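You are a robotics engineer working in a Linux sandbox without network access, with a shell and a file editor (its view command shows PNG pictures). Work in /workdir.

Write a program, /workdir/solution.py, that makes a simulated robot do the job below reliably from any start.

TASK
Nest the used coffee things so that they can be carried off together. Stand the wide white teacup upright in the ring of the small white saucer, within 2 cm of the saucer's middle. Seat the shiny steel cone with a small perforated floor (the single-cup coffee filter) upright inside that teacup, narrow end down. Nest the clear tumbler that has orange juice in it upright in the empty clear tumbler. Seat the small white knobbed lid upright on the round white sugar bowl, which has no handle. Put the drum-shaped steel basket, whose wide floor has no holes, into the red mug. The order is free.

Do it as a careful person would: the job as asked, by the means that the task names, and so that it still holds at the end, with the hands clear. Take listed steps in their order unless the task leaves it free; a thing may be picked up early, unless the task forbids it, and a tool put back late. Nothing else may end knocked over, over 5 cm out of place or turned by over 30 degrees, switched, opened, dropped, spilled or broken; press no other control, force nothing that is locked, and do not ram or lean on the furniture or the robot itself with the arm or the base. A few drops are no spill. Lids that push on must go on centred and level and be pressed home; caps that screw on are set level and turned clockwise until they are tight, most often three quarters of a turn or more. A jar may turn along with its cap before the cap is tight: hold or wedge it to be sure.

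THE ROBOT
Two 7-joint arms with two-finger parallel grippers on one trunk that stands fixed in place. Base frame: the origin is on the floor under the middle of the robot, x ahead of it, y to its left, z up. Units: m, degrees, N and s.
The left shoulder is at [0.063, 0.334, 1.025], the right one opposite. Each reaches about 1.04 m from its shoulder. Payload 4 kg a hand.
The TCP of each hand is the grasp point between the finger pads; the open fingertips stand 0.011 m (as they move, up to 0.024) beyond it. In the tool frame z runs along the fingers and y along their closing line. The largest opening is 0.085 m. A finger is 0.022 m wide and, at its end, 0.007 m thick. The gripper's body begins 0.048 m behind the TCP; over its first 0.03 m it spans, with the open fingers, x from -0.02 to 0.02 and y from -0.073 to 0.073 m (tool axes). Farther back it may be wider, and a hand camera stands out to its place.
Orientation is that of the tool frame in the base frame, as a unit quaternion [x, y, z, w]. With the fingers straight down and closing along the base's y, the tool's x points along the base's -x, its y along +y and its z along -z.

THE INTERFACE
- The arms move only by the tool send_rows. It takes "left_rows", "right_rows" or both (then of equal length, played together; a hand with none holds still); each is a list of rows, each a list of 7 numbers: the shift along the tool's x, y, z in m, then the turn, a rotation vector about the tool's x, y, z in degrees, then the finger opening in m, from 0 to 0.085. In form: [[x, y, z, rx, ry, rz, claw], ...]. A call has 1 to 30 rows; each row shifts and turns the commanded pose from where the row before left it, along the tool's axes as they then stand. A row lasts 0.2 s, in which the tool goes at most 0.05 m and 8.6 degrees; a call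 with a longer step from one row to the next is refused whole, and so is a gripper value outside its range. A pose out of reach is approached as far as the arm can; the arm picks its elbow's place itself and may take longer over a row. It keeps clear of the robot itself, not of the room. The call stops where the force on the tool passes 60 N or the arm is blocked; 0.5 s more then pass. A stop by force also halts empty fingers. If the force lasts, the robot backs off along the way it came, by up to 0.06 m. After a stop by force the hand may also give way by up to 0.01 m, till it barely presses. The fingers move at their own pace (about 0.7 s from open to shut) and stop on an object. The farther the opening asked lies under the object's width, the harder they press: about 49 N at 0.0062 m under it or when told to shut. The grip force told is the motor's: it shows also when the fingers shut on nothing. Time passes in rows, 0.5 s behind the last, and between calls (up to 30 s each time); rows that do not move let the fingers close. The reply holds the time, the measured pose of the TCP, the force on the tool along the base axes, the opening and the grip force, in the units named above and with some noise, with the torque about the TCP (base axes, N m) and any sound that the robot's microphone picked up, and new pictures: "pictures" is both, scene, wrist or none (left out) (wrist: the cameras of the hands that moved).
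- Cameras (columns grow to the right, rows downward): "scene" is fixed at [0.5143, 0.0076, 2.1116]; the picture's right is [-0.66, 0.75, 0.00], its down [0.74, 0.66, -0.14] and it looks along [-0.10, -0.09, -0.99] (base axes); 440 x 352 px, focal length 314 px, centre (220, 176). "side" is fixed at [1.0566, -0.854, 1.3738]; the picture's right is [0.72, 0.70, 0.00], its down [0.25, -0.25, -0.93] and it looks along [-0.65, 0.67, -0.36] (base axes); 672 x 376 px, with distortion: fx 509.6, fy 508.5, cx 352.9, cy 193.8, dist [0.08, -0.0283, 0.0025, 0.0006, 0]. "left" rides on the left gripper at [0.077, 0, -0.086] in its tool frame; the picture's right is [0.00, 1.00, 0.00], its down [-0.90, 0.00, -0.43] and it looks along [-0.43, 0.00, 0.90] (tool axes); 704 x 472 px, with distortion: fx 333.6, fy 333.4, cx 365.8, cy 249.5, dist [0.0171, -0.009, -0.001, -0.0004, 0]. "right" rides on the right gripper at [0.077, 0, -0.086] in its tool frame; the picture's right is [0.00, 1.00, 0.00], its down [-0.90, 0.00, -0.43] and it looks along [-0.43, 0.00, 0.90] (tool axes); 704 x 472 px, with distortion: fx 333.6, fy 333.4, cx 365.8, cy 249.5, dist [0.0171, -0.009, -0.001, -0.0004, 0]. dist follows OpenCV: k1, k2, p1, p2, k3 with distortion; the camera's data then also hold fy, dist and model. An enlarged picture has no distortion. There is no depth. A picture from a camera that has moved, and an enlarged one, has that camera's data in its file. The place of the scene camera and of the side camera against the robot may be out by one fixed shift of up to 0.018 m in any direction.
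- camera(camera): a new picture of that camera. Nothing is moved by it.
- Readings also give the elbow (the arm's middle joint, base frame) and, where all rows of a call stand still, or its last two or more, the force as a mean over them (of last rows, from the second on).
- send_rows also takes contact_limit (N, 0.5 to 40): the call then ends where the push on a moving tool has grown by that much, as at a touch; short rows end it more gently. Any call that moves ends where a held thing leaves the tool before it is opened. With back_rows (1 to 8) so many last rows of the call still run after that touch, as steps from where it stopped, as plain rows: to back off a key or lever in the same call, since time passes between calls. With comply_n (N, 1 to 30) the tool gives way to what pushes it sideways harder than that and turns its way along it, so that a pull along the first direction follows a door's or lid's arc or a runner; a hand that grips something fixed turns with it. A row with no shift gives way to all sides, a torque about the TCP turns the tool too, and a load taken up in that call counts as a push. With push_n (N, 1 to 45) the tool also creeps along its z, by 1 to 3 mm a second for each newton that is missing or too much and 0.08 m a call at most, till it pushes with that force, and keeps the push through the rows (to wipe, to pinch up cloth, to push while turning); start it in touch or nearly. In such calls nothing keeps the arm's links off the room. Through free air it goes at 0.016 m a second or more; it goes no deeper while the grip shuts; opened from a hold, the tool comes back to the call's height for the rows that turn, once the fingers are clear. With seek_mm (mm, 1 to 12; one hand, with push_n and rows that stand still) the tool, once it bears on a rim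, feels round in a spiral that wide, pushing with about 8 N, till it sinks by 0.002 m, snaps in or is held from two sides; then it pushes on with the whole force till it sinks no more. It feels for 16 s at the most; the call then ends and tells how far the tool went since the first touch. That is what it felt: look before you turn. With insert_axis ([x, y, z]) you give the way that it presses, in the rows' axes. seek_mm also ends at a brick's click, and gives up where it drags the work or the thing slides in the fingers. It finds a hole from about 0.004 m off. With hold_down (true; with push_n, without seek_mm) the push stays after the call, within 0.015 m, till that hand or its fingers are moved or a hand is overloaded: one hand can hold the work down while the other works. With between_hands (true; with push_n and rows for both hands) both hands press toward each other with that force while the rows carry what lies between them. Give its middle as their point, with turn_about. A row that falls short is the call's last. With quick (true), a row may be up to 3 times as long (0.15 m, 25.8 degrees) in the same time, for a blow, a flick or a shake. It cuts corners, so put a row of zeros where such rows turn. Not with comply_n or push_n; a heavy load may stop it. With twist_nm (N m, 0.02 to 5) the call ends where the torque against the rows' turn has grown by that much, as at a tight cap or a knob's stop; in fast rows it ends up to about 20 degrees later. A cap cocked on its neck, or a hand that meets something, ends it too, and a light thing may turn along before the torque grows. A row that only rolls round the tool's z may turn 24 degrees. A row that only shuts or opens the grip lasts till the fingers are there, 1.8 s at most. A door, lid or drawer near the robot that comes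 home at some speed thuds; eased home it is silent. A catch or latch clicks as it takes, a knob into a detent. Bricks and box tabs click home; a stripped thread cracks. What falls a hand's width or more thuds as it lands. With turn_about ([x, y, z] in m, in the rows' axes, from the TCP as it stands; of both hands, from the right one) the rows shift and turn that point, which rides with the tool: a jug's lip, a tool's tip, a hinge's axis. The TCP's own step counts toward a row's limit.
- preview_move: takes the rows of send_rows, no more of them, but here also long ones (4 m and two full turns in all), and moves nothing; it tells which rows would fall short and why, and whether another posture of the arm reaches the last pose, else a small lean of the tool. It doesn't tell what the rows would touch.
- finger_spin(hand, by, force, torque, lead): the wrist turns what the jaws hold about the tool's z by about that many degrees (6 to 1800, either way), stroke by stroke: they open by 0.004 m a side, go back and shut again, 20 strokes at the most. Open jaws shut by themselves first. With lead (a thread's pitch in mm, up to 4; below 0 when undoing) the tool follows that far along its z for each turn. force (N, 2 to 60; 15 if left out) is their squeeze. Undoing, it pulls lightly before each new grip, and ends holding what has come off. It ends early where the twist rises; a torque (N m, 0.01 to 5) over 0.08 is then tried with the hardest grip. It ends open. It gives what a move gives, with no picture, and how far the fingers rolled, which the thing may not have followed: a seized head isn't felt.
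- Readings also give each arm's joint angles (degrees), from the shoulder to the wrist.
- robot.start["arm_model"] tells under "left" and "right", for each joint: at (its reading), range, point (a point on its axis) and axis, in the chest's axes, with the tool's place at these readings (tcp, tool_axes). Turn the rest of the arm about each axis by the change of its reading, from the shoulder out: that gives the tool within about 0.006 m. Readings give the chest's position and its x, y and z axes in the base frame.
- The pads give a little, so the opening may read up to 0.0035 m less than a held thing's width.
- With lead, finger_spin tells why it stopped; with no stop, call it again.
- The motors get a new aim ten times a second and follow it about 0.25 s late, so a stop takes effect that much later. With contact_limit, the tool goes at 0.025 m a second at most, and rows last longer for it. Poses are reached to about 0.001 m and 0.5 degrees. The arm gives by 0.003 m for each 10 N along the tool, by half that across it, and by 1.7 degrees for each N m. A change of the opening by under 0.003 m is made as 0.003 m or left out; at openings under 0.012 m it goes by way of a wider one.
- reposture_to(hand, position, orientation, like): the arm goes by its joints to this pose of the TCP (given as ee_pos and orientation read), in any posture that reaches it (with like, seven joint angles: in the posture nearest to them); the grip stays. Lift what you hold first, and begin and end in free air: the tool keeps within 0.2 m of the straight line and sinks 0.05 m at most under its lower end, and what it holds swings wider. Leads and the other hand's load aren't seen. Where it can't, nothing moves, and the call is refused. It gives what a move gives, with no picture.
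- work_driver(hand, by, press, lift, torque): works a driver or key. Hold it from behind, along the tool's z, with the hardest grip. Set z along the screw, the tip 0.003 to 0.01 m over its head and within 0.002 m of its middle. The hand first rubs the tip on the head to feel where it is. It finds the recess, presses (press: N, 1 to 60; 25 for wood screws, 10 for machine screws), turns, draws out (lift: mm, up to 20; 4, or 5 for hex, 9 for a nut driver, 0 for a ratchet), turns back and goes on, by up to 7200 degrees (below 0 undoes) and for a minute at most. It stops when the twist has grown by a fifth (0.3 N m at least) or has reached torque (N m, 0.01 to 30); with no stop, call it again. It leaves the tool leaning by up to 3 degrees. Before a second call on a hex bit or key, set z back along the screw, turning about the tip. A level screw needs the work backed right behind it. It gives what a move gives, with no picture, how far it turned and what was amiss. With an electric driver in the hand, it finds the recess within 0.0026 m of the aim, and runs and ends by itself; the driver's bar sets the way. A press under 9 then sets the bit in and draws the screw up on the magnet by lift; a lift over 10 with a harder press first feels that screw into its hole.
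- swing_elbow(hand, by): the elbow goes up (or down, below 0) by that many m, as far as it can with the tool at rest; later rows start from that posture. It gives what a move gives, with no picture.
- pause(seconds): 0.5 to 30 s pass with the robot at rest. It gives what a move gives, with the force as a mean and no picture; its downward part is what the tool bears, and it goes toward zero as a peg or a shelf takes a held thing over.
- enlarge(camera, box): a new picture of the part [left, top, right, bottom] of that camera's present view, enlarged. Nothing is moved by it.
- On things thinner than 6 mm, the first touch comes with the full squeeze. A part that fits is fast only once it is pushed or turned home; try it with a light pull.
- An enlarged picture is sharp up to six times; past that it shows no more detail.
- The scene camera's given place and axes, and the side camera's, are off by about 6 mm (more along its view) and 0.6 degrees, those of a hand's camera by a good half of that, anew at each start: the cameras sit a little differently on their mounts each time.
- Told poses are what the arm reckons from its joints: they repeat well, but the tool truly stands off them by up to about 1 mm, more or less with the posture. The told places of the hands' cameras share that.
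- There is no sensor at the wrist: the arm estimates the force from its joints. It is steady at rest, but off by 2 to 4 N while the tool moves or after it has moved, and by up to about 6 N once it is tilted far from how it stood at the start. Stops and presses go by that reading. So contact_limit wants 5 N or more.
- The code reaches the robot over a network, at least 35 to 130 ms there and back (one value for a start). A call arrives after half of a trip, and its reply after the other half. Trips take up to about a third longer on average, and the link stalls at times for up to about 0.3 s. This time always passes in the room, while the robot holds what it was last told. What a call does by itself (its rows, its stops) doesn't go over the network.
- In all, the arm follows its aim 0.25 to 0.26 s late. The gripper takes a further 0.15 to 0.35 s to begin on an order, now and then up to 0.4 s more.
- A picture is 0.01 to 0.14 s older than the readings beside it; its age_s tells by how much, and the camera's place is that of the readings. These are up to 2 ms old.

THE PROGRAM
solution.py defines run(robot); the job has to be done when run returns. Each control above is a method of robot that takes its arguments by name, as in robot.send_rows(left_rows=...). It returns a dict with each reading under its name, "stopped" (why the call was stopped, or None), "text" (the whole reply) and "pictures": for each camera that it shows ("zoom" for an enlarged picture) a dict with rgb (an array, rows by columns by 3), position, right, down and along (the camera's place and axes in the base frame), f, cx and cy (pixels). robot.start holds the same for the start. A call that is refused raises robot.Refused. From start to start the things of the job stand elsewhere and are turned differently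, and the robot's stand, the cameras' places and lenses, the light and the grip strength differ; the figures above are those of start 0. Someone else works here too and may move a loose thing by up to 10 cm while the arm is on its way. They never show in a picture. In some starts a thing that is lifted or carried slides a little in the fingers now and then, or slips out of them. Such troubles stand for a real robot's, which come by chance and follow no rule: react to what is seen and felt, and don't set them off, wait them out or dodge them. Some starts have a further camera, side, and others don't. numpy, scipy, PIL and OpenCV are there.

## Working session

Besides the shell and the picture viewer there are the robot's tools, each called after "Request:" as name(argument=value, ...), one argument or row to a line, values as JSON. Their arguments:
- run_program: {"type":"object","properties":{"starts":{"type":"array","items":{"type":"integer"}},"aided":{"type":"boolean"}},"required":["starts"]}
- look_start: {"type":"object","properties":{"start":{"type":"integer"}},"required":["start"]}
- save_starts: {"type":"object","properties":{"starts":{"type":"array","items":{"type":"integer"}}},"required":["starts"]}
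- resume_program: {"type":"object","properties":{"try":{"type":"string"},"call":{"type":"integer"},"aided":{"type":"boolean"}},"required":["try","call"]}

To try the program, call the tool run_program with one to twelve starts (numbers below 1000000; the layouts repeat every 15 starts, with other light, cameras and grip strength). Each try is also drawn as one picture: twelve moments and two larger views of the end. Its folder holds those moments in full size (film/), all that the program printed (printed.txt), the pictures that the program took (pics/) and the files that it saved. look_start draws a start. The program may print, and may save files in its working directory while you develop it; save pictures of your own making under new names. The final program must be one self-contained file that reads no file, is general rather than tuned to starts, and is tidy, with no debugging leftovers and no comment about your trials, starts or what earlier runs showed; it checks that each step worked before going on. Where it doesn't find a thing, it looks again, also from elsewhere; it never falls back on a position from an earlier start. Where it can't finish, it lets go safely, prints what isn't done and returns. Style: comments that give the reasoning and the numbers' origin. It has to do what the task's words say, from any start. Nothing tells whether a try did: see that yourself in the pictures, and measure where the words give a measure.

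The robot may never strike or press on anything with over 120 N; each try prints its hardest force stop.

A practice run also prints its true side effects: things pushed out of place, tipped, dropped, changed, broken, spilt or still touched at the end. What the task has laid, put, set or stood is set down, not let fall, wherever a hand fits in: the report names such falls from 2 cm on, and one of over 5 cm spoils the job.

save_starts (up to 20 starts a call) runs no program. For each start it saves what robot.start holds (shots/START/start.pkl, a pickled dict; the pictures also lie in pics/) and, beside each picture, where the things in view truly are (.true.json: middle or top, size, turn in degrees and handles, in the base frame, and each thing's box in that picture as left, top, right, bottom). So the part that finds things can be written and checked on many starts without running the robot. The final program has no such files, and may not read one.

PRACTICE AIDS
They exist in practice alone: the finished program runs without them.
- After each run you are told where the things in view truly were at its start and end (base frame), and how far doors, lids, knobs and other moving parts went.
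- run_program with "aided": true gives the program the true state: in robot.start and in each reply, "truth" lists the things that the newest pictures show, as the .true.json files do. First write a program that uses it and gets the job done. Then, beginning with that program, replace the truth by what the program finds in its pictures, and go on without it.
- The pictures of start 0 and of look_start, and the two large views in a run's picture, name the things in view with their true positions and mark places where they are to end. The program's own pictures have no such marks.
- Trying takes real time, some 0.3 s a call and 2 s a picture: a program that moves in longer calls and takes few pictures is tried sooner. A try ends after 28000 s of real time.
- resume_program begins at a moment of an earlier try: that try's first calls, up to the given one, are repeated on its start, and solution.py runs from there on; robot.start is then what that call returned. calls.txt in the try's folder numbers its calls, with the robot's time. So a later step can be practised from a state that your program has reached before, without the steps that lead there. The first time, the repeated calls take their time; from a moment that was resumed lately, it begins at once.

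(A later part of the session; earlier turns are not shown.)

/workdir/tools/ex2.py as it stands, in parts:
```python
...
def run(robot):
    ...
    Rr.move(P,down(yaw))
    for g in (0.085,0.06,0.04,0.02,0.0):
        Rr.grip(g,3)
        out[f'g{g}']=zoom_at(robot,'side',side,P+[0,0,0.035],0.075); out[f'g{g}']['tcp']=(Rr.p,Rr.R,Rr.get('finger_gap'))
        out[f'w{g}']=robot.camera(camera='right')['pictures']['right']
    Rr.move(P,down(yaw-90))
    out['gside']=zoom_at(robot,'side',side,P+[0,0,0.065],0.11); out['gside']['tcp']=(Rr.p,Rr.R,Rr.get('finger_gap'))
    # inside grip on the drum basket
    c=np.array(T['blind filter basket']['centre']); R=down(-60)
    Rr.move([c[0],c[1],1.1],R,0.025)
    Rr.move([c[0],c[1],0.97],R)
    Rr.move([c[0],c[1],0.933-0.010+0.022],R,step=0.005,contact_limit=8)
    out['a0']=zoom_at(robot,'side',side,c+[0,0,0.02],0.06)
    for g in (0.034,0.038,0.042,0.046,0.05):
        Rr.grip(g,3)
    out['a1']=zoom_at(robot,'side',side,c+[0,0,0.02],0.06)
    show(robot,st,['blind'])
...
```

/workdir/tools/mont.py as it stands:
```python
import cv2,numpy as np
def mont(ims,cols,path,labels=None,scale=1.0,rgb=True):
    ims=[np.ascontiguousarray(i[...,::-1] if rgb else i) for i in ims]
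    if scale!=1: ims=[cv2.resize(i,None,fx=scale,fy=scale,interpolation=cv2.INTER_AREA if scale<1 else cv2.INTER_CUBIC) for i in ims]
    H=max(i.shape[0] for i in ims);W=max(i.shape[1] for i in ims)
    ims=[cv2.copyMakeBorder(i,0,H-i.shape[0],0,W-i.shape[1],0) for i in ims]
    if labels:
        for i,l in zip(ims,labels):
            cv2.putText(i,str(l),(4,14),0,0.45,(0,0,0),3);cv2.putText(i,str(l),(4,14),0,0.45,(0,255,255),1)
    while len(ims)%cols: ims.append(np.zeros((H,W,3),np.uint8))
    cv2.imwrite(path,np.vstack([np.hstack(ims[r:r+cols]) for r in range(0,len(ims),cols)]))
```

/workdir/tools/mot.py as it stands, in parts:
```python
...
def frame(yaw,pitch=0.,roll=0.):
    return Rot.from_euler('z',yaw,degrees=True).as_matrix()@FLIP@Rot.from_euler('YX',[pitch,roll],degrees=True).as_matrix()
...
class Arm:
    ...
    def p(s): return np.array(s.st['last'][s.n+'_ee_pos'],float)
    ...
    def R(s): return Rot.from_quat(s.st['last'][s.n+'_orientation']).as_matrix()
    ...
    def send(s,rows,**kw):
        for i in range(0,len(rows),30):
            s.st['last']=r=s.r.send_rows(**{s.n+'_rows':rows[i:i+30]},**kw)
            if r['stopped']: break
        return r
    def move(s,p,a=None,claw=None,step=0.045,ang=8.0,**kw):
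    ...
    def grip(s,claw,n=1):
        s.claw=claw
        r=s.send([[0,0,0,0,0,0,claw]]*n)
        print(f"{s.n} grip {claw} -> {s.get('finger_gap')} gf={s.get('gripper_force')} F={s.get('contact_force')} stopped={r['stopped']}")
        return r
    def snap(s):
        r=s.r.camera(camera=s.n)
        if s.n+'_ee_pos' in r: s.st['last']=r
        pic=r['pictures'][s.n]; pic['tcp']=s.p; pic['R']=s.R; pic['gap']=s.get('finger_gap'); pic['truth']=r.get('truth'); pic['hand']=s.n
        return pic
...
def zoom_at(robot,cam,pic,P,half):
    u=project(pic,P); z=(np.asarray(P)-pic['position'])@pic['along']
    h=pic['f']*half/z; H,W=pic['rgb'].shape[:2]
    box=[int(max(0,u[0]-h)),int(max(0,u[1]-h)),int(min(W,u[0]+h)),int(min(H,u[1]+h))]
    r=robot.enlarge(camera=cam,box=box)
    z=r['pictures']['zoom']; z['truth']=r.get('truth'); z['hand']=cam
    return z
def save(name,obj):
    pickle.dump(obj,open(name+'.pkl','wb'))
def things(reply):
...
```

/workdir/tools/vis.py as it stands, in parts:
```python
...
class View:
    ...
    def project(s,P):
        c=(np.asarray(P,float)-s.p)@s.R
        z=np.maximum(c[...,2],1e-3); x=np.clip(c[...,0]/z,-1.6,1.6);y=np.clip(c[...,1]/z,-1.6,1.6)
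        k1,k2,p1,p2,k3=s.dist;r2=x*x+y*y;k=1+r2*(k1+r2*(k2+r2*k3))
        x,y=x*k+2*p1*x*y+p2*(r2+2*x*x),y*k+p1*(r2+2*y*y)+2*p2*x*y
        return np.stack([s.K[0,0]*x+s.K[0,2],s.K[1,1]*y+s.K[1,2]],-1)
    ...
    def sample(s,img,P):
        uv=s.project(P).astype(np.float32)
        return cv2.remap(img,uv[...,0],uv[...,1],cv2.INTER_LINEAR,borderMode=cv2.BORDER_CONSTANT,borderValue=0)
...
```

```bash
cd /workdir; cat > tools/prof.py <<'EOF'
import sys;sys.path.insert(0,'tools')
from vis import *
from mont import mont
import pickle
from scipy.optimize import minimize
F=pickle.load(open('view/cal0.pkl','rb'))
d=pickle.load(open('runs/002_start0/ex1.pkl','rb'))
d3=pickle.load(open('runs/004_start0/ex3.pkl','rb'))
C={'teacup':(0.485,0.411,.043,.062),'saucer':(0.645,0.253,.075,.02),'single filter basket':(0.48,0.199,.0345,.026),'sugar bowl lid':(0.481,-0.026,.039,.008),'sugar bowl':(0.634,0.049,.039,.065),'tumbler':(0.555,-0.194,.039,.092),'tumbler2':(0.481,-0.442,.039,.092),'blind filter basket':(0.643,-0.087,.0345,.023),'mug':(0.568,-0.571,.039,.095)}
th=np.linspace(0,2*np.pi,120,endpoint=False)
def edge(v,c,r,h):
    r=np.atleast_1d(r)
    P=np.stack([c[0]+r[:,None]*np.cos(th),c[1]+r[:,None]*np.sin(th),np.full((len(r),len(th)),0.91+h)],-1)
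    return np.minimum(v.sample(v.g,P),v.cap).mean(1)
ims=[]
for n,(x,y,r0,h0) in C.items():
    hand='left' if y>0 else 'right'
    V=[View(d[n+t],F[hand][0]) for t in ('_top_z','_obl_z')]
    for v in V:
        g=cv2.GaussianBlur(np.log(v.rgb.astype(np.float32).mean(2)+10),(0,0),1.0)
        v.g=np.hypot(cv2.Sobel(g,5,1,0),cv2.Sobel(g,5,0,1)); v.cap=0.35
    best=None
    for dh in (-0.003,0,0.003):
        s=minimize(lambda q:-sum(edge(v,q[:2],q[2],q[3])[0] for v in V),[x,y,r0,h0+dh],method='Nelder-Mead',options=dict(initial_simplex=np.array([x,y,r0,h0+dh])+np.vstack([np.zeros(4),np.eye(4)*0.001]),xatol=1e-5,fatol=1e-5))
        if best is None or s.fun<best.fun: best=s
    q=best.x; print(n,np.round(q,4),round(best.fun,3))
    # overlay a height/radius ruler on the oblique view
    v=V[1]; im=cv2.resize(v.rgb,None,fx=1.5,fy=1.5,interpolation=cv2.INTER_CUBIC)
    P=np.stack([q[0]+q[2]*np.cos(th),q[1]+q[2]*np.sin(th),np.full(len(th),0.91+q[3])],-1)
    for u in v.project(P): cv2.circle(im,tuple(np.round((u+.5)*1.5-.5).astype(int)),1,(0,255,0),-1)
    rs=np.arange(0.005,0.08,0.0001); hs=np.arange(0,0.1,0.0002)
    M=np.array([sum(edge(v,q[:2],rs,h) for v in V) for h in hs])
    from scipy.ndimage import maximum_filter
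    pk=np.argwhere((M==maximum_filter(M,(15,9)))&(M>0.3))
    print('    ',[(round(float(rs[j]),4),round(float(hs[i]),4),round(float(M[i,j]),2)) for i,j in sorted(pk,key=lambda p:-M[p[0],p[1]])[:8]])
    ims.append(im[:,200:860])
mont(ims,3,'view/a.png',list(C),0.8)
EOF
python3 tools/prof.py
```

```text
teacup [0.4851 0.4113 0.044  0.0624] -0.677
     [(0.044, 0.0624, 0.68), (0.0415, 0.062, 0.54), (0.0441, 0.0546, 0.34), (0.0422, 0.0756, 0.31), (0.0456, 0.0676, 0.3)]
saucer [0.6451 0.2535 0.0748 0.0211] -0.692
     [(0.0747, 0.0212, 0.69), (0.0328, 0.0052, 0.51), (0.0313, 0.0086, 0.48), (0.0311, 0.0056, 0.47), (0.0795, 0.0178, 0.37), (0.0791, 0.0134, 0.36), (0.0766, 0.0246, 0.35), (0.005, 0.0776, 0.33)]
single filter basket [0.4802 0.1992 0.0345 0.0263] -0.654
     [(0.0294, 0.0258, 0.68), (0.0343, 0.027, 0.67), (0.0278, 0.0176, 0.65), (0.0285, 0.0146, 0.65), (0.0192, 0.0082, 0.65), (0.0156, 0.0028, 0.65), (0.0268, 0.0286, 0.62), (0.0168, 0.0374, 0.61)]
sugar bowl lid [ 0.4814 -0.0257  0.0396  0.0088] -0.7
     [(0.0395, 0.0088, 0.7), (0.0393, 0.009, 0.7), (0.0394, 0.009, 0.7), (0.0393, 0.0092, 0.7), (0.0079, 0.0352, 0.4), (0.0422, 0.0064, 0.39), (0.0464, 0.0022, 0.37), (0.0429, 0.0144, 0.37)]
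sugar bowl [0.6359 0.0499 0.0376 0.0666] -0.497
     [(0.0374, 0.0664, 0.49), (0.0054, 0.0998, 0.42), (0.0121, 0.0978, 0.42), (0.0129, 0.0964, 0.42), (0.0065, 0.0982, 0.41), (0.0082, 0.0956, 0.41), (0.0393, 0.0684, 0.41), (0.0099, 0.0942, 0.39)]
tumbler [ 0.5559 -0.1945  0.0383  0.0917] -0.698
     [(0.0383, 0.0918, 0.7), (0.0393, 0.0898, 0.66), (0.035, 0.0216, 0.52), (0.0374, 0.0154, 0.5), (0.0348, 0.0098, 0.43), (0.0362, 0.0242, 0.42), (0.0399, 0.0098, 0.39), (0.0346, 0.0012, 0.38)]
tumbler2 [ 0.4817 -0.4418  0.0391  0.0921] -0.7
     [(0.0391, 0.0922, 0.7), (0.0376, 0.0912, 0.68), (0.0402, 0.0826, 0.53), (0.0331, 0.0102, 0.48), (0.033, 0.0082, 0.48), (0.0331, 0.0154, 0.44), (0.0409, 0.0546, 0.38), (0.0407, 0.0578, 0.37)]
blind filter basket [ 0.6433 -0.0867  0.0343  0.0234] -0.649
     [(0.0299, 0.0232, 0.67), (0.0343, 0.0234, 0.65), (0.0273, 0.0006, 0.6), (0.0279, 0.0016, 0.6), (0.0284, 0.0026, 0.59), (0.0231, 0.0086, 0.54), (0.0072, 0.0558, 0.54), (0.0064, 0.0594, 0.53)]
mug [ 0.5682 -0.5713  0.0386  0.096 ] -0.522
     [(0.0384, 0.0964, 0.52), (0.0363, 0.0952, 0.52), (0.0396, 0.095, 0.48), (0.0384, 0.093, 0.47), (0.0373, 0.094, 0.45), (0.0054, 0.0382, 0.4), (0.0051, 0.0582, 0.4), (0.0067, 0.037, 0.4)]
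```

View /workdir/view/a.png

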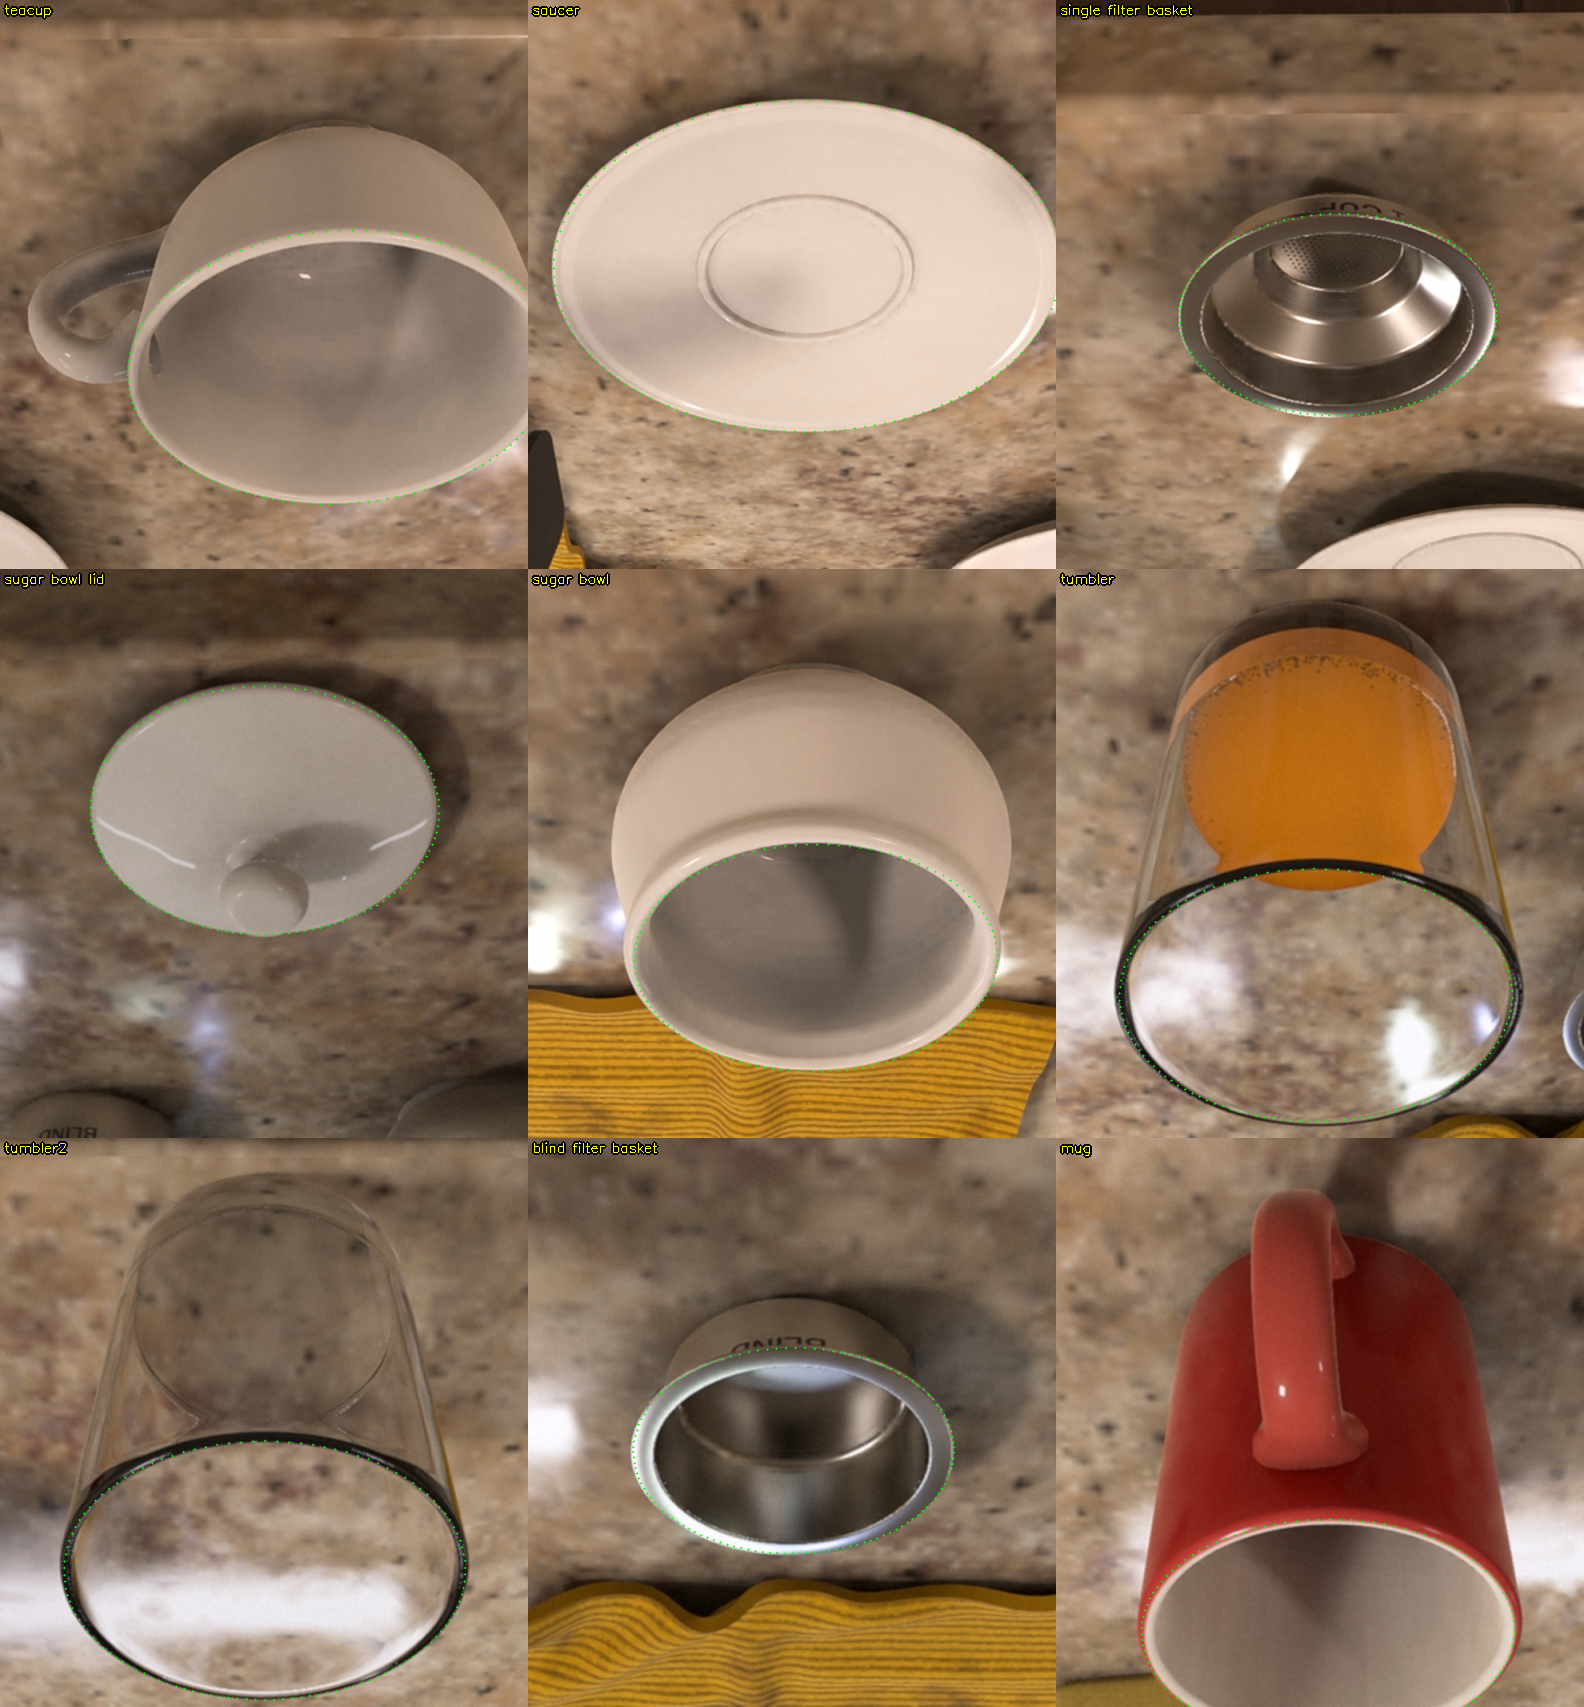

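```bash
cd /workdir; cat >> tools/mot.py <<'EOF'
def tip(gap): return 0.024-0.0572*(1-np.sqrt(1-((gap-0.012)/0.1144)**2))
def tru(robot,name,near=None):
    r=robot.camera(camera='side')
    c=[t for t in r['truth'] if t['name']==name and 'centre' in t]
    if near is not None: c.sort(key=lambda t:np.linalg.norm(np.array(t['centre'][:2])-near[:2]))
    if not c: print('   truth',name,'not seen'); return None
    t=c[0]; print('   truth',name,t['centre'],'tilt',t['tilt'],t['foot_top_z'],'yaw',t['yaw'])
    return t
EOF
cat > tools/ex4.py <<'EOF'
def run(robot):
    st={'last':robot.start}
    T=things(robot.start)
    L=Arm(robot,'left',st);Rr=Arm(robot,'right',st)
    out={}
    side=robot.start['pictures']['side']
    for A,name,top,yaw,tests in ((Rr,'blind filter basket',0.9334,-60,((0.017,0.034),(0.017,0.038),(0.017,0.042),(0.005,0.044),(0.005,0.048))),(L,'single filter basket',0.936,120,((0.011,0.034),(0.011,0.038),(0.011,0.042),(0.005,0.044),(0.005,0.048)))):
        c=np.array(T[name]['centre'])
        A.move([c[0],c[1],1.05],[yaw,0,0],0.02)
        for depth,g in tests:
            print('=====',name,depth,g)
            z=top-depth+tip(g)
            A.move([c[0],c[1],z+0.03],claw=0.02)
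            A.move([c[0],c[1],z],step=0.005,contact_limit=8)
            A.grip(g,3)
            A.move([c[0],c[1],z+0.03],step=0.006)
            t=tru(robot,name)
            out[f'{name[:3]} {depth} {g}']=zoom_at(robot,'side',side,c+[0,0,0.05],0.055)
            A.send([[0,0.015,0,0,0,0,g],[0,-0.015,0,0,0,0,g],[0.015,0,0,0,0,0,g],[-0.015,0,0,0,0,0,g],[0,0,-0.04,0,0,0,g],[0,0,0.04,0,0,0,g]]*2)
            t=tru(robot,name)
            A.move([c[0],c[1],A.p[2]-(t['foot_top_z'][0]-0.911)],step=0.005,contact_limit=8)
            A.grip(0.02,3)
            A.move([c[0],c[1],z+0.03])
            t=tru(robot,name); c=np.array(t['centre'])
        A.move([c[0],c[1],1.06])
        A.move([0.35,0.35 if A is L else -0.35,1.15])
    save('ex4',out)
EOF
cat tools/mot.py tools/ex4.py > solution.py
```

```text
(no output)
```

Request:
run_program(
  starts=[0],
  aided=true,
)

```text
start 0: the program ran to its end; ended at 167 s after 126 calls; force stops 0; side effects: none; picture: runs/005_start0/film.png
truly, at the start (base frame, m): teacup middle [0.485, 0.399, 0.941], turned -90.0 degrees; saucer middle [0.645, 0.253, 0.92], turned -50.0 degrees; single filter basket middle [0.48, 0.199, 0.923], turned -100.0 degrees; teacup top [0.485, 0.411, 0.917], turned -90.0 degrees; sugar bowl lid middle [0.481, -0.026, 0.928], turned 36.0 degrees; sugar bowl middle [0.634, 0.049, 0.942], turned 65.0 degrees; tumbler middle [0.555, -0.194, 0.956], turned 64.0 degrees; tumbler middle [0.481, -0.442, 0.956], turned -146.0 degrees; blind filter basket middle [0.643, -0.087, 0.922], turned -84.0 degrees; mug middle [0.55, -0.573, 0.957], turned -174.0 degrees
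truly, at the end (base frame, m): teacup middle [0.485, 0.399, 0.941], turned -90.0 degrees; saucer middle [0.645, 0.253, 0.92], turned -50.0 degrees; single filter basket middle [0.477, 0.196, 0.923], turned -107.0 degrees; teacup top [0.485, 0.411, 0.917], turned -90.0 degrees; sugar bowl lid middle [0.481, -0.026, 0.928], turned 36.0 degrees; sugar bowl middle [0.634, 0.049, 0.942], turned 65.0 degrees; tumbler middle [0.555, -0.194, 0.956], turned 64.0 degrees; tumbler middle [0.481, -0.442, 0.956], turned -146.0 degrees; blind filter basket middle [0.643, -0.088, 0.922], turned -84.0 degrees; mug middle [0.55, -0.573, 0.957], turned -174.0 degrees
truly, parts that move: hot water button slides from 0 (shut) to 2 (open) mm: -0 at the start, -0 to -0 on the way, -0 at the end; two-cup button slides from 0 (shut) to 2 (open) mm: -0 at the start, -0 to -0 on the way, -0 at the end; one-cup button slides from 0 (shut) to 2 (open) mm: -0 at the start, -0 to -0 on the way, -0 at the end; steam wand turns from 0 (shut) to 38 (open) degrees: -0 at the start, -0 to -0 on the way, -0 at the end; top drawer slides from 0 (shut) to 475 (open) mm: 0 at the start, 0 to 0 on the way, 0 at the end
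.8, 67.4, 50.5] model=[  0.51  66.3  -41.86]
   truth single filter basket [0.477, 0.197, 0.953] tilt 1 [0.939, 0.967] yaw -105.0
   truth single filter basket [0.478, 0.198, 0.953] tilt 1 [0.939, 0.967] yaw -105.0
left move [0.478 0.198 0.955] [120.   0.   0.] err 0.7mm 0.54deg stop= t=145.0 F=[-0.1, 0.6, 0.6] gap=0.0447 gf=0.1 q=[31.1, 23.3, 19.4, 95.7, -8.5, 62.9, 50.6] model=[  0.5   61.58 -41.86]
left grip 0.02 -> 0.0205 gf=0.1 F=[-0.3, 0.7, 0.7] stopped=None
left move [0.478  0.198  0.9827] [120.   0.   0.] err 0.6mm 0.44deg stop= t=147.7 F=[0.2, -0.4, 0.2] gap=0.0205 gf=0.0 q=[31.4, 20.9, 19.4, 93.6, -7.3, 66.4, 50.0] model=[  0.51  66.3  -41.86]
   truth single filter basket [0.478, 0.197, 0.923] tilt 0 [0.91, 0.936] yaw -104.0
===== single filter basket 0.005 0.048
left move [0.478  0.197  0.9821] [120.   0.   0.] err 0.7mm 0.36deg stop= t=148.7 F=[0.0, 1.5, 0.0] gap=0.0205 gf=0.1 q=[31.5, 21.2, 19.5, 93.5, -7.4, 66.4, 49.4] model=[  0.51  66.21 -41.73]
left move [0.478  0.197  0.9521] [120.   0.   0.] err 1.0mm 0.44deg stop= t=150.6 F=[1.1, -0.1, 0.1] gap=0.0205 gf=0.1 q=[30.4, 23.1, 18.6, 96.5, -8.5, 61.9, 51.1] model=[  0.5   61.11 -41.73]
left grip 0.048 -> 0.046 gf=0.1 F=[-0.1, 0.1, -0.3] stopped=None
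left move [0.478  0.197  0.9821] [120.   0.   0.] err 0.4mm 0.28deg stop= t=155.6 F=[1.0, 0.4, -1.0] gap=0.0495 gf=0.1 q=[30.8, 21.3, 18.7, 93.2, -7.4, 66.8, 49.5] model=[  0.51  66.21 -41.73]
   truth single filter basket [0.478, 0.197, 0.953] tilt 0 [0.94, 0.966] yaw -107.0
   truth single filter basket [0.478, 0.197, 0.953] tilt 0 [0.94, 0.967] yaw -107.0
left move [0.478  0.197  0.9533] [120.   0.   0.] err 0.9mm 0.30deg stop= t=160.9 F=[0.3, -0.5, 0.3] gap=0.0495 gf=0.0 q=[30.4, 23.1, 18.3, 96.4, -8.2, 61.9, 50.2] model=[  0.5   61.32 -41.73]
left grip 0.02 -> 0.02 gf=0.1 F=[-0.2, 0.5, -0.1] stopped=None
left move [0.478  0.197  0.9821] [120.   0.   0.] err 0.7mm 0.42deg stop= t=163.5 F=[0.2, -0.2, 0.6] gap=0.02 gf=0.0 q=[30.9, 21.0, 18.5, 93.6, -6.9, 66.3, 49.0] model=[  0.51  66.21 -41.73]
   truth single filter basket [0.477, 0.196, 0.923] tilt 0 [0.91, 0.936] yaw -107.0
left move [0.477 0.196 1.06 ] [120.   0.   0.] err 1.0mm 0.28deg stop= t=164.7 F=[0.6, 0.1, -0.6] gap=0.02 gf=0.1 q=[32.0, 18.0, 20.5, 83.1, -6.4, 80.0, 48.4] model=[  0.56  79.62 -41.57]
left move [0.35 0.35 1.15] [120.   0.   0.] err 2.4mm 0.27deg stop= t=167.1 F=[0.9, -0.1, -0.4] gap=0.02 gf=0.1 q=[23.3, -3.8, 25.1, 90.5, 1.7, 93.2, 61.8] model=[  0.52  92.65 -63.19]
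```

```bash
cd /workdir; grep -E "====|truth|grip 0.0[345]|stop=[a-z]" runs/005_start0/printed.txt | cut -c1-150; python3 -c "
import sys;sys.path.insert(0,'tools')
from mont import *
import pickle
d=pickle.load(open('runs/005_start0/ex4.pkl','rb'))
mont([d[k]['rgb'][:,150:522] for k in d],5,'view/a.png',list(d),0.9)
"
```

```text
===== blind filter basket 0.017 0.034
right grip 0.034 -> 0.034 gf=0.1 F=[0.0, -0.9, 2.0] stopped=None
   truth blind filter basket [0.643, -0.087, 0.951] tilt 0 [0.939, 0.963] yaw -84.0
   truth blind filter basket [0.643, -0.086, 0.952] tilt 1 [0.939, 0.964] yaw -84.0
   truth blind filter basket [0.644, -0.087, 0.922] tilt 0 [0.91, 0.933] yaw -84.0
===== blind filter basket 0.017 0.038
right grip 0.038 -> 0.0385 gf=0.1 F=[-0.7, 0.1, -0.1] stopped=None
   truth blind filter basket [0.644, -0.087, 0.951] tilt 0 [0.939, 0.962] yaw -83.0
   truth blind filter basket [0.643, -0.087, 0.951] tilt 0 [0.94, 0.963] yaw -83.0
   truth blind filter basket [0.644, -0.087, 0.922] tilt 0 [0.91, 0.933] yaw -83.0
===== blind filter basket 0.017 0.042
right grip 0.042 -> 0.0425 gf=0.1 F=[-0.3, -0.4, 0.4] stopped=None
   truth blind filter basket [0.644, -0.088, 0.953] tilt 2 [0.94, 0.966] yaw -83.0
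   truth blind filter basket [0.644, -0.088, 0.952] tilt 2 [0.939, 0.965] yaw -83.0
   truth blind filter basket [0.644, -0.087, 0.922] tilt 0 [0.91, 0.933] yaw -83.0
===== blind filter basket 0.005 0.044
right grip 0.044 -> 0.0455 gf=0.0 F=[0.0, -0.7, 1.3] stopped=None
   truth blind filter basket [0.644, -0.087, 0.953] tilt 1 [0.941, 0.965] yaw -84.0
   truth blind filter basket [0.644, -0.087, 0.952] tilt 1 [0.94, 0.965] yaw -84.0
   truth blind filter basket [0.643, -0.087, 0.922] tilt 0 [0.91, 0.933] yaw -83.0
===== blind filter basket 0.005 0.048
right grip 0.048 -> 0.0495 gf=0.0 F=[-0.3, 0.1, 1.1] stopped=None
   truth blind filter basket [0.644, -0.087, 0.953] tilt 2 [0.94, 0.966] yaw -84.0
   truth blind filter basket [0.644, -0.086, 0.953] tilt 2 [0.94, 0.965] yaw -84.0
   truth blind filter basket [0.643, -0.088, 0.922] tilt 0 [0.91, 0.933] yaw -84.0
===== single filter basket 0.011 0.034
left grip 0.034 -> 0.0345 gf=0.1 F=[0.0, -0.1, 0.3] stopped=None
   truth single filter basket [0.48, 0.198, 0.953] tilt 1 [0.939, 0.967] yaw -101.0
   truth single filter basket [0.48, 0.199, 0.953] tilt 1 [0.939, 0.967] yaw -101.0
   truth single filter basket [0.479, 0.199, 0.923] tilt 0 [0.91, 0.936] yaw -102.0
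===== single filter basket 0.011 0.038
left grip 0.038 -> 0.0387 gf=0.0 F=[-0.8, 0.0, 0.1] stopped=None
   truth single filter basket [0.479, 0.199, 0.954] tilt 1 [0.941, 0.968] yaw -102.0
   truth single filter basket [0.479, 0.199, 0.954] tilt 0 [0.941, 0.967] yaw -102.0
   truth single filter basket [0.478, 0.198, 0.923] tilt 0 [0.91, 0.936] yaw -103.0
===== single filter basket 0.011 0.042
left grip 0.042 -> 0.0425 gf=0.1 F=[-0.2, -1.0, -1.3] stopped=None
   truth single filter basket [0.477, 0.198, 0.954] tilt 0 [0.94, 0.967] yaw -103.0
   truth single filter basket [0.477, 0.198, 0.954] tilt 1 [0.941, 0.968] yaw -103.0
   truth single filter basket [0.478, 0.198, 0.923] tilt 0 [0.91, 0.936] yaw -103.0
===== single filter basket 0.005 0.044
left grip 0.044 -> 0.0452 gf=0.0 F=[0.1, 0.9, 1.9] stopped=None
   truth single filter basket [0.477, 0.197, 0.953] tilt 1 [0.939, 0.967] yaw -105.0
   truth single filter basket [0.478, 0.198, 0.953] tilt 1 [0.939, 0.967] yaw -105.0
   truth single filter basket [0.478, 0.197, 0.923] tilt 0 [0.91, 0.936] yaw -104.0
===== single filter basket 0.005 0.048
left grip 0.048 -> 0.046 gf=0.1 F=[-0.1, 0.1, -0.3] stopped=None
   truth single filter basket [0.478, 0.197, 0.953] tilt 0 [0.94, 0.966] yaw -107.0
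   truth single filter basket [0.478, 0.197, 0.953] tilt 0 [0.94, 0.967] yaw -107.0
   truth single filter basket [0.477, 0.196, 0.923] tilt 0 [0.91, 0.936] yaw -107.0
```

View /workdir/view/a.png

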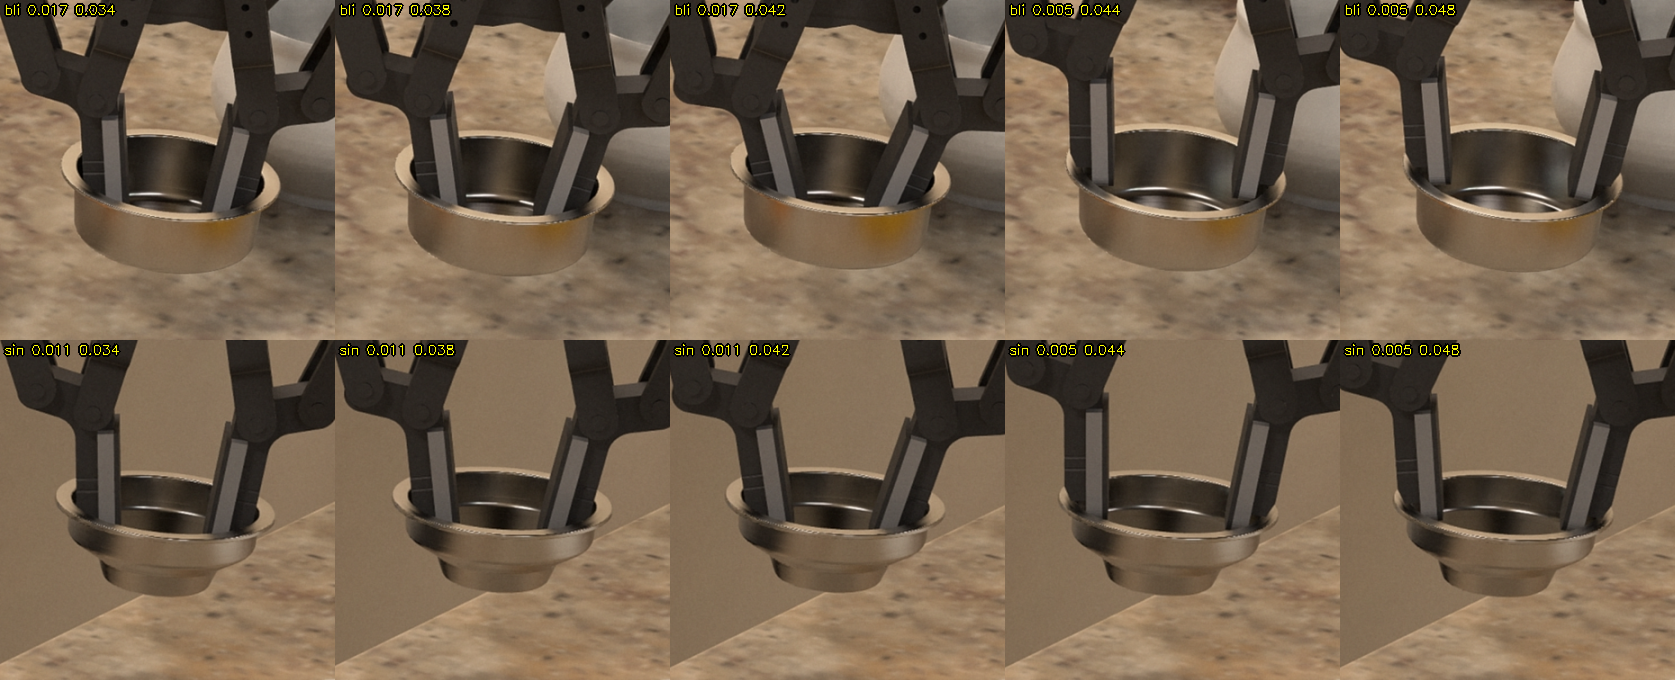

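```bash
cd /workdir; cat > tools/ex5.py <<'EOF'
def run(robot):
    st={'last':robot.start}
    T=things(robot.start)
    L=Arm(robot,'left',st);Rr=Arm(robot,'right',st)
    out={}
    side=robot.start['pictures']['side']
    def shot(tag,A,P,half=0.07):
        out['s '+tag]=zoom_at(robot,'side',side,P,half); out['w '+tag]=A.snap()
    cup=np.array([0.485,0.411]); sau=np.array([0.645,0.253])
    # filter into cup
    A=L; c=np.array(T['single filter basket']['centre']); g=0.036; z=0.936-0.011+tip(g)
    A.move([c[0],c[1],1.06],[120,0,0],0.02); A.move([c[0],c[1],z+0.02]); A.move([c[0],c[1],z],step=0.005,contact_limit=8); A.grip(g,3)
    A.move([c[0],c[1],1.03],step=0.015); A.move([*cup,1.03],step=0.03); shot('filter over',A,[*cup,0.98])
    for zz in (0.99,0.975,0.968,0.962,0.956):
        r=A.move([*cup,zz],step=0.003,contact_limit=6); tru(robot,'single filter basket')
        if r['stopped']: break
    shot('filter down',A,[*cup,0.96])
    A.grip(0.02,3); A.move([*cup,1.04],step=0.015); tru(robot,'single filter basket'); tru(robot,'teacup'); shot('filter in',A,[*cup,0.96])
    # cup on saucer
    a=[270,0,-6]; R=frame(*a); u=frame(270)[:,1]
    rimpt=np.array([*cup,0.9724])-u*0.0425
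    p=rimpt+R[:,2]*(0.018-0.024)
    A.move(p+[0,0,0.07],a,0.02); shot('cup over',A,[*cup,0.98]); A.move(p-R[:,2]*0.03); A.move(p,step=0.005,contact_limit=8); A.grip(0.0,1); tru(robot,'teacup')
    off=p-np.array([*cup,0.91])
    A.move(p+[0,0,0.04],step=0.008); tru(robot,'teacup'); shot('cup held',A,[*cup,0.99])
    q=np.array([*sau,0.91])+off
    A.move(q+[0,0,0.04],step=0.03); tru(robot,'teacup'); shot('cup above',A,[*sau,0.97],0.09)
    A.move(q+[0,0,0.0],step=0.002,contact_limit=6); tru(robot,'teacup')
    A.grip(0.02,3); A.move(A.p-R[:,2]*0.05,step=0.015); tru(robot,'teacup'); tru(robot,'saucer');tru(robot,'single filter basket'); shot('cup on',A,[*sau,0.95],0.09)
    A.move(A.p+[0,0,0.04]); A.move([0.35,0.4,1.15],[180,25,0])
    # lid
    A=Rr; c=np.array([0.481,-0.026]); b=np.array([0.634,0.049]); a=[200,20,0]; R=frame(*a)
    p=np.array([*c,0.941])-R[:,2]*0.014
    A.move([0.4,-0.1,1.15],a,0.04); A.move(p-R[:,2]*0.07); shot('lid over',A,[*c,0.95]); A.move(p-R[:,2]*0.03); A.move(p,step=0.005,contact_limit=8); A.grip(0.0,1)
    off=p-np.array([*c,0.91])
    A.move(p+[0,0,0.085],step=0.015); tru(robot,'sugar bowl lid'); shot('lid held',A,[*c,1.0])
    q=np.array([*b,0.91])+off
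    A.move(q+[0,0,0.085],step=0.03); shot('lid above',A,[*b,0.98])
    A.move(q+[0,0,0.05],step=0.002,contact_limit=6); tru(robot,'sugar bowl lid')
    A.grip(0.04,3); A.move(A.p-R[:,2]*0.05,step=0.015); tru(robot,'sugar bowl lid'); tru(robot,'sugar bowl'); shot('lid on',A,[*b,0.97])
    # tumbler
    c=np.array([0.5555,-0.194]); b=np.array([0.4815,-0.442]); a=[-100,0,0]
    A.move([*c,1.09],a,0.085); shot('glass over',A,[*c,0.98],0.08); A.move([*c,1.03]); A.move([*c,0.99],step=0.005,contact_limit=8); A.grip(0.0,1); tru(robot,'tumbler',c)
    A.move([*c,1.095],step=0.015); tru(robot,'tumbler',c); shot('glass held',A,[*c,1.06],0.08)
    A.move([*b,1.095],step=0.02); shot('glass above',A,[*b,1.02],0.11)
    A.move([*b,1.0],step=0.002,contact_limit=6); shot('glass down',A,[*b,0.99],0.1)
    A.grip(0.085,3); A.move(A.p+[0,0,0.06],step=0.01); shot('glass in',A,[*b,0.99],0.1)
    print([t for t in out['s glass in']['truth'] if t['name']=='tumbler'])
    # drum
    c=np.array(T['blind filter basket']['centre']); z=0.9334-0.011+tip(g); m=np.array([0.568,-0.571])
    A.move([0.56,-0.25,1.11]);A.move([c[0],c[1],1.04],[-60,0,0],0.02); A.move([c[0],c[1],z+0.02]); A.move([c[0],c[1],z],step=0.005,contact_limit=8); A.grip(g,3)
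    A.move([c[0],c[1],1.06],step=0.015); A.move([0.62,-0.45,1.06],step=0.03); A.move([*m,1.06],[-110,0,0],step=0.03); shot('drum over',A,[*m,1.01])
    A.move([*m,0.985],step=0.003,contact_limit=6); tru(robot,'blind filter basket'); shot('drum down',A,[*m,1.01])
    A.grip(0.02,3); A.move([*m,1.08],step=0.015); tru(robot,'blind filter basket'); shot('drum in',A,[*m,1.0])
    save('ex5',out)
EOF
cat tools/mot.py tools/ex5.py > solution.py
```

```text
(no output)
```

Request:
run_program(
  starts=[0],
  aided=true,
)

```text
start 0: the program ran to its end; ended at 130 s after 114 calls; force stops 0; side effects: none; picture: runs/006_start0/film.png
truly, at the start (base frame, m): teacup middle [0.485, 0.399, 0.941], turned -90.0 degrees; saucer middle [0.645, 0.253, 0.92], turned -50.0 degrees; single filter basket middle [0.48, 0.199, 0.923], turned -100.0 degrees; teacup top [0.485, 0.411, 0.917], turned -90.0 degrees; sugar bowl lid middle [0.481, -0.026, 0.928], turned 36.0 degrees; sugar bowl middle [0.634, 0.049, 0.942], turned 65.0 degrees; tumbler middle [0.555, -0.194, 0.956], turned 64.0 degrees; tumbler middle [0.481, -0.442, 0.956], turned -146.0 degrees; blind filter basket middle [0.643, -0.087, 0.922], turned -84.0 degrees; mug middle [0.55, -0.573, 0.957], turned -174.0 degrees
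truly, at the end (base frame, m): teacup middle [0.642, 0.241, 0.947], turned -90.0 degrees; saucer middle [0.645, 0.253, 0.92], turned -50.0 degrees; single filter basket middle [0.641, 0.254, 0.936], turned -101.0 degrees; teacup top [0.642, 0.253, 0.923], turned -90.0 degrees; sugar bowl lid middle [0.633, 0.049, 0.986], turned 36.0 degrees; sugar bowl middle [0.634, 0.049, 0.942], turned 65.0 degrees; tumbler middle [0.481, -0.442, 1.03], turned 63.0 degrees; tumbler middle [0.481, -0.442, 0.956], turned -146.0 degrees; blind filter basket middle [0.642, -0.088, 0.922], turned -82.0 degrees; mug middle [0.55, -0.573, 0.957], turned -174.0 degrees; sponge middle [0.745, -0.62, 0.926]; steel milk jug middle [0.81, -0.49, 0.965], turned 110.0 degrees; measuring jug middle [0.88, -0.655, 0.982], turned -105.0 degrees
truly, parts that move: top drawer slides from 0 (shut) to 475 (open) mm: 0 at the start, 0 to 0 on the way, 0 at the end; second drawer slides from 0 (shut) to 475 (open) mm: 0 at the start, 0 to 0 on the way, 0 at the end; one-cup button slides from 0 (shut) to 2 (open) mm: -0 at the start, -0 to -0 on the way, -0 at the end; two-cup button slides from 0 (shut) to 2 (open) mm: -0 at the start, -0 to -0 on the way, -0 at the end; hot water button slides from 0 (shut) to 2 (open) mm: -0 at the start, -0 to -0 on the way, -0 at the end; steam wand turns from 0 (shut) to 38 (open) degrees: -0 at the start, -0 to -0 on the way, -0 at the end
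.4804 -0.4411  1.1239] [-100.    0.    0.] err 0.4mm 0.39deg stop= t=101.0 F=[-0.5, 0.2, -0.2] gap=0.0853 gf=0.1 q=[-21.1, 16.8, -8.8, 72.4, 2.6, 90.6, 92.5] model=[ 0.59 90.75 94.39]
[{'name': 'tumbler', 'centre': [0.481, -0.442, 1.03], 'size': [0.08, 0.078, 0.092], 'yaw': 63.0, 'tilt': 0, 'foot_top_z': [0.984, 1.077]}, {'name': 'tumbler', 'centre': [0.481, -0.442, 0.956], 'size': [0.08, 0.078, 0.092], 'yaw': -146.0, 'tilt': 0, 'foot_top_z': [0.91, 1.002]}]
right move [ 0.56 -0.25  1.11] [-100.    0.    0.] err 1.7mm 0.57deg stop= t=103.7 F=[-0.6, 1.5, 1.8] gap=0.0853 gf=0.0 q=[1.7, 28.0, -13.2, 58.4, 5.8, 94.3, 67.3] model=[ 0.64 93.5  70.41]
right move [ 0.643 -0.087  1.04 ] [-60.   0.   0.] err 1.1mm 0.28deg stop= t=105.7 F=[-0.1, 0.4, 0.9] gap=0.0195 gf=0.1 q=[18.1, 51.3, -18.8, 29.4, 14.9, 100.6, 92.4] model=[ 0.71 99.47 96.93]
right move [ 0.643  -0.087   0.9651] [-60.   0.   0.] err 1.5mm 0.28deg stop= t=107.5 F=[0.6, -0.4, 1.8] gap=0.0195 gf=0.0 q=[16.1, 50.8, -19.1, 44.5, 14.8, 86.5, 90.8] model=[ 0.68 85.1  96.93]
right move [ 0.643  -0.087   0.9451] [-60.   0.   0.] err 0.7mm 0.15deg stop= t=109.0 F=[0.4, 0.2, 0.3] gap=0.0195 gf=0.0 q=[15.5, 50.8, -19.1, 48.2, 14.9, 82.6, 90.1] model=[ 0.67 81.86 96.93]
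right grip 0.036 -> 0.0365 gf=0.0 F=[-0.4, -0.3, 1.0] stopped=None
right move [ 0.643 -0.087  1.06 ] [-60.   0.   0.] err 1.2mm 0.34deg stop= t=113.7 F=[-0.1, 0.3, 1.1] gap=0.036 gf=0.1 q=[19.2, 52.5, -18.3, 22.9, 15.1, 105.7, 93.9] model=[  0.72 104.46  96.93]
right move [ 0.62 -0.45  1.06] [-60.   0.   0.] err 1.4mm 0.28deg stop= t=116.9 F=[-0.6, 0.2, 0.0] gap=0.036 gf=0.1 q=[-20.6, 39.4, -20.1, 49.5, 12.3, 92.9, 125.3] model=[  0.67  91.75 131.76]
right move [ 0.568 -0.571  1.06 ] [-110.    0.    0.] err 1.6mm 0.17deg stop= t=119.0 F=[-0.8, -0.6, 1.6] gap=0.036 gf=0.1 q=[-29.7, 36.7, -9.5, 52.4, 5.5, 91.3, 92.3] model=[ 0.66 90.25 95.14]
right move [ 0.568 -0.571  0.985] [-110.    0.    0.] err 4.1mm 0.62deg stop= t=125.1 F=[-2.6, -0.6, 5.9] gap=0.036 gf=0.0 q=[-30.0, 37.5, -9.5, 64.2, 6.2, 78.3, 91.5] model=[ 0.62 77.46 95.14]
   truth blind filter basket [0.642, -0.088, 0.922] tilt 0 [0.91, 0.933] yaw -82.0
right grip 0.02 -> 0.02 gf=0.1 F=[-0.3, -0.1, 1.3] stopped=None
right move [ 0.568 -0.571  1.08 ] [-110.    0.    0.] err 0.8mm 0.38deg stop= t=129.2 F=[0.2, -1.5, 0.0] gap=0.02 gf=0.1 q=[-29.4, 36.5, -9.4, 49.4, 5.7, 94.3, 92.0] model=[ 0.67 93.99 95.14]
   truth blind filter basket [0.642, -0.088, 0.922] tilt 0 [0.91, 0.933] yaw -82.0
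```

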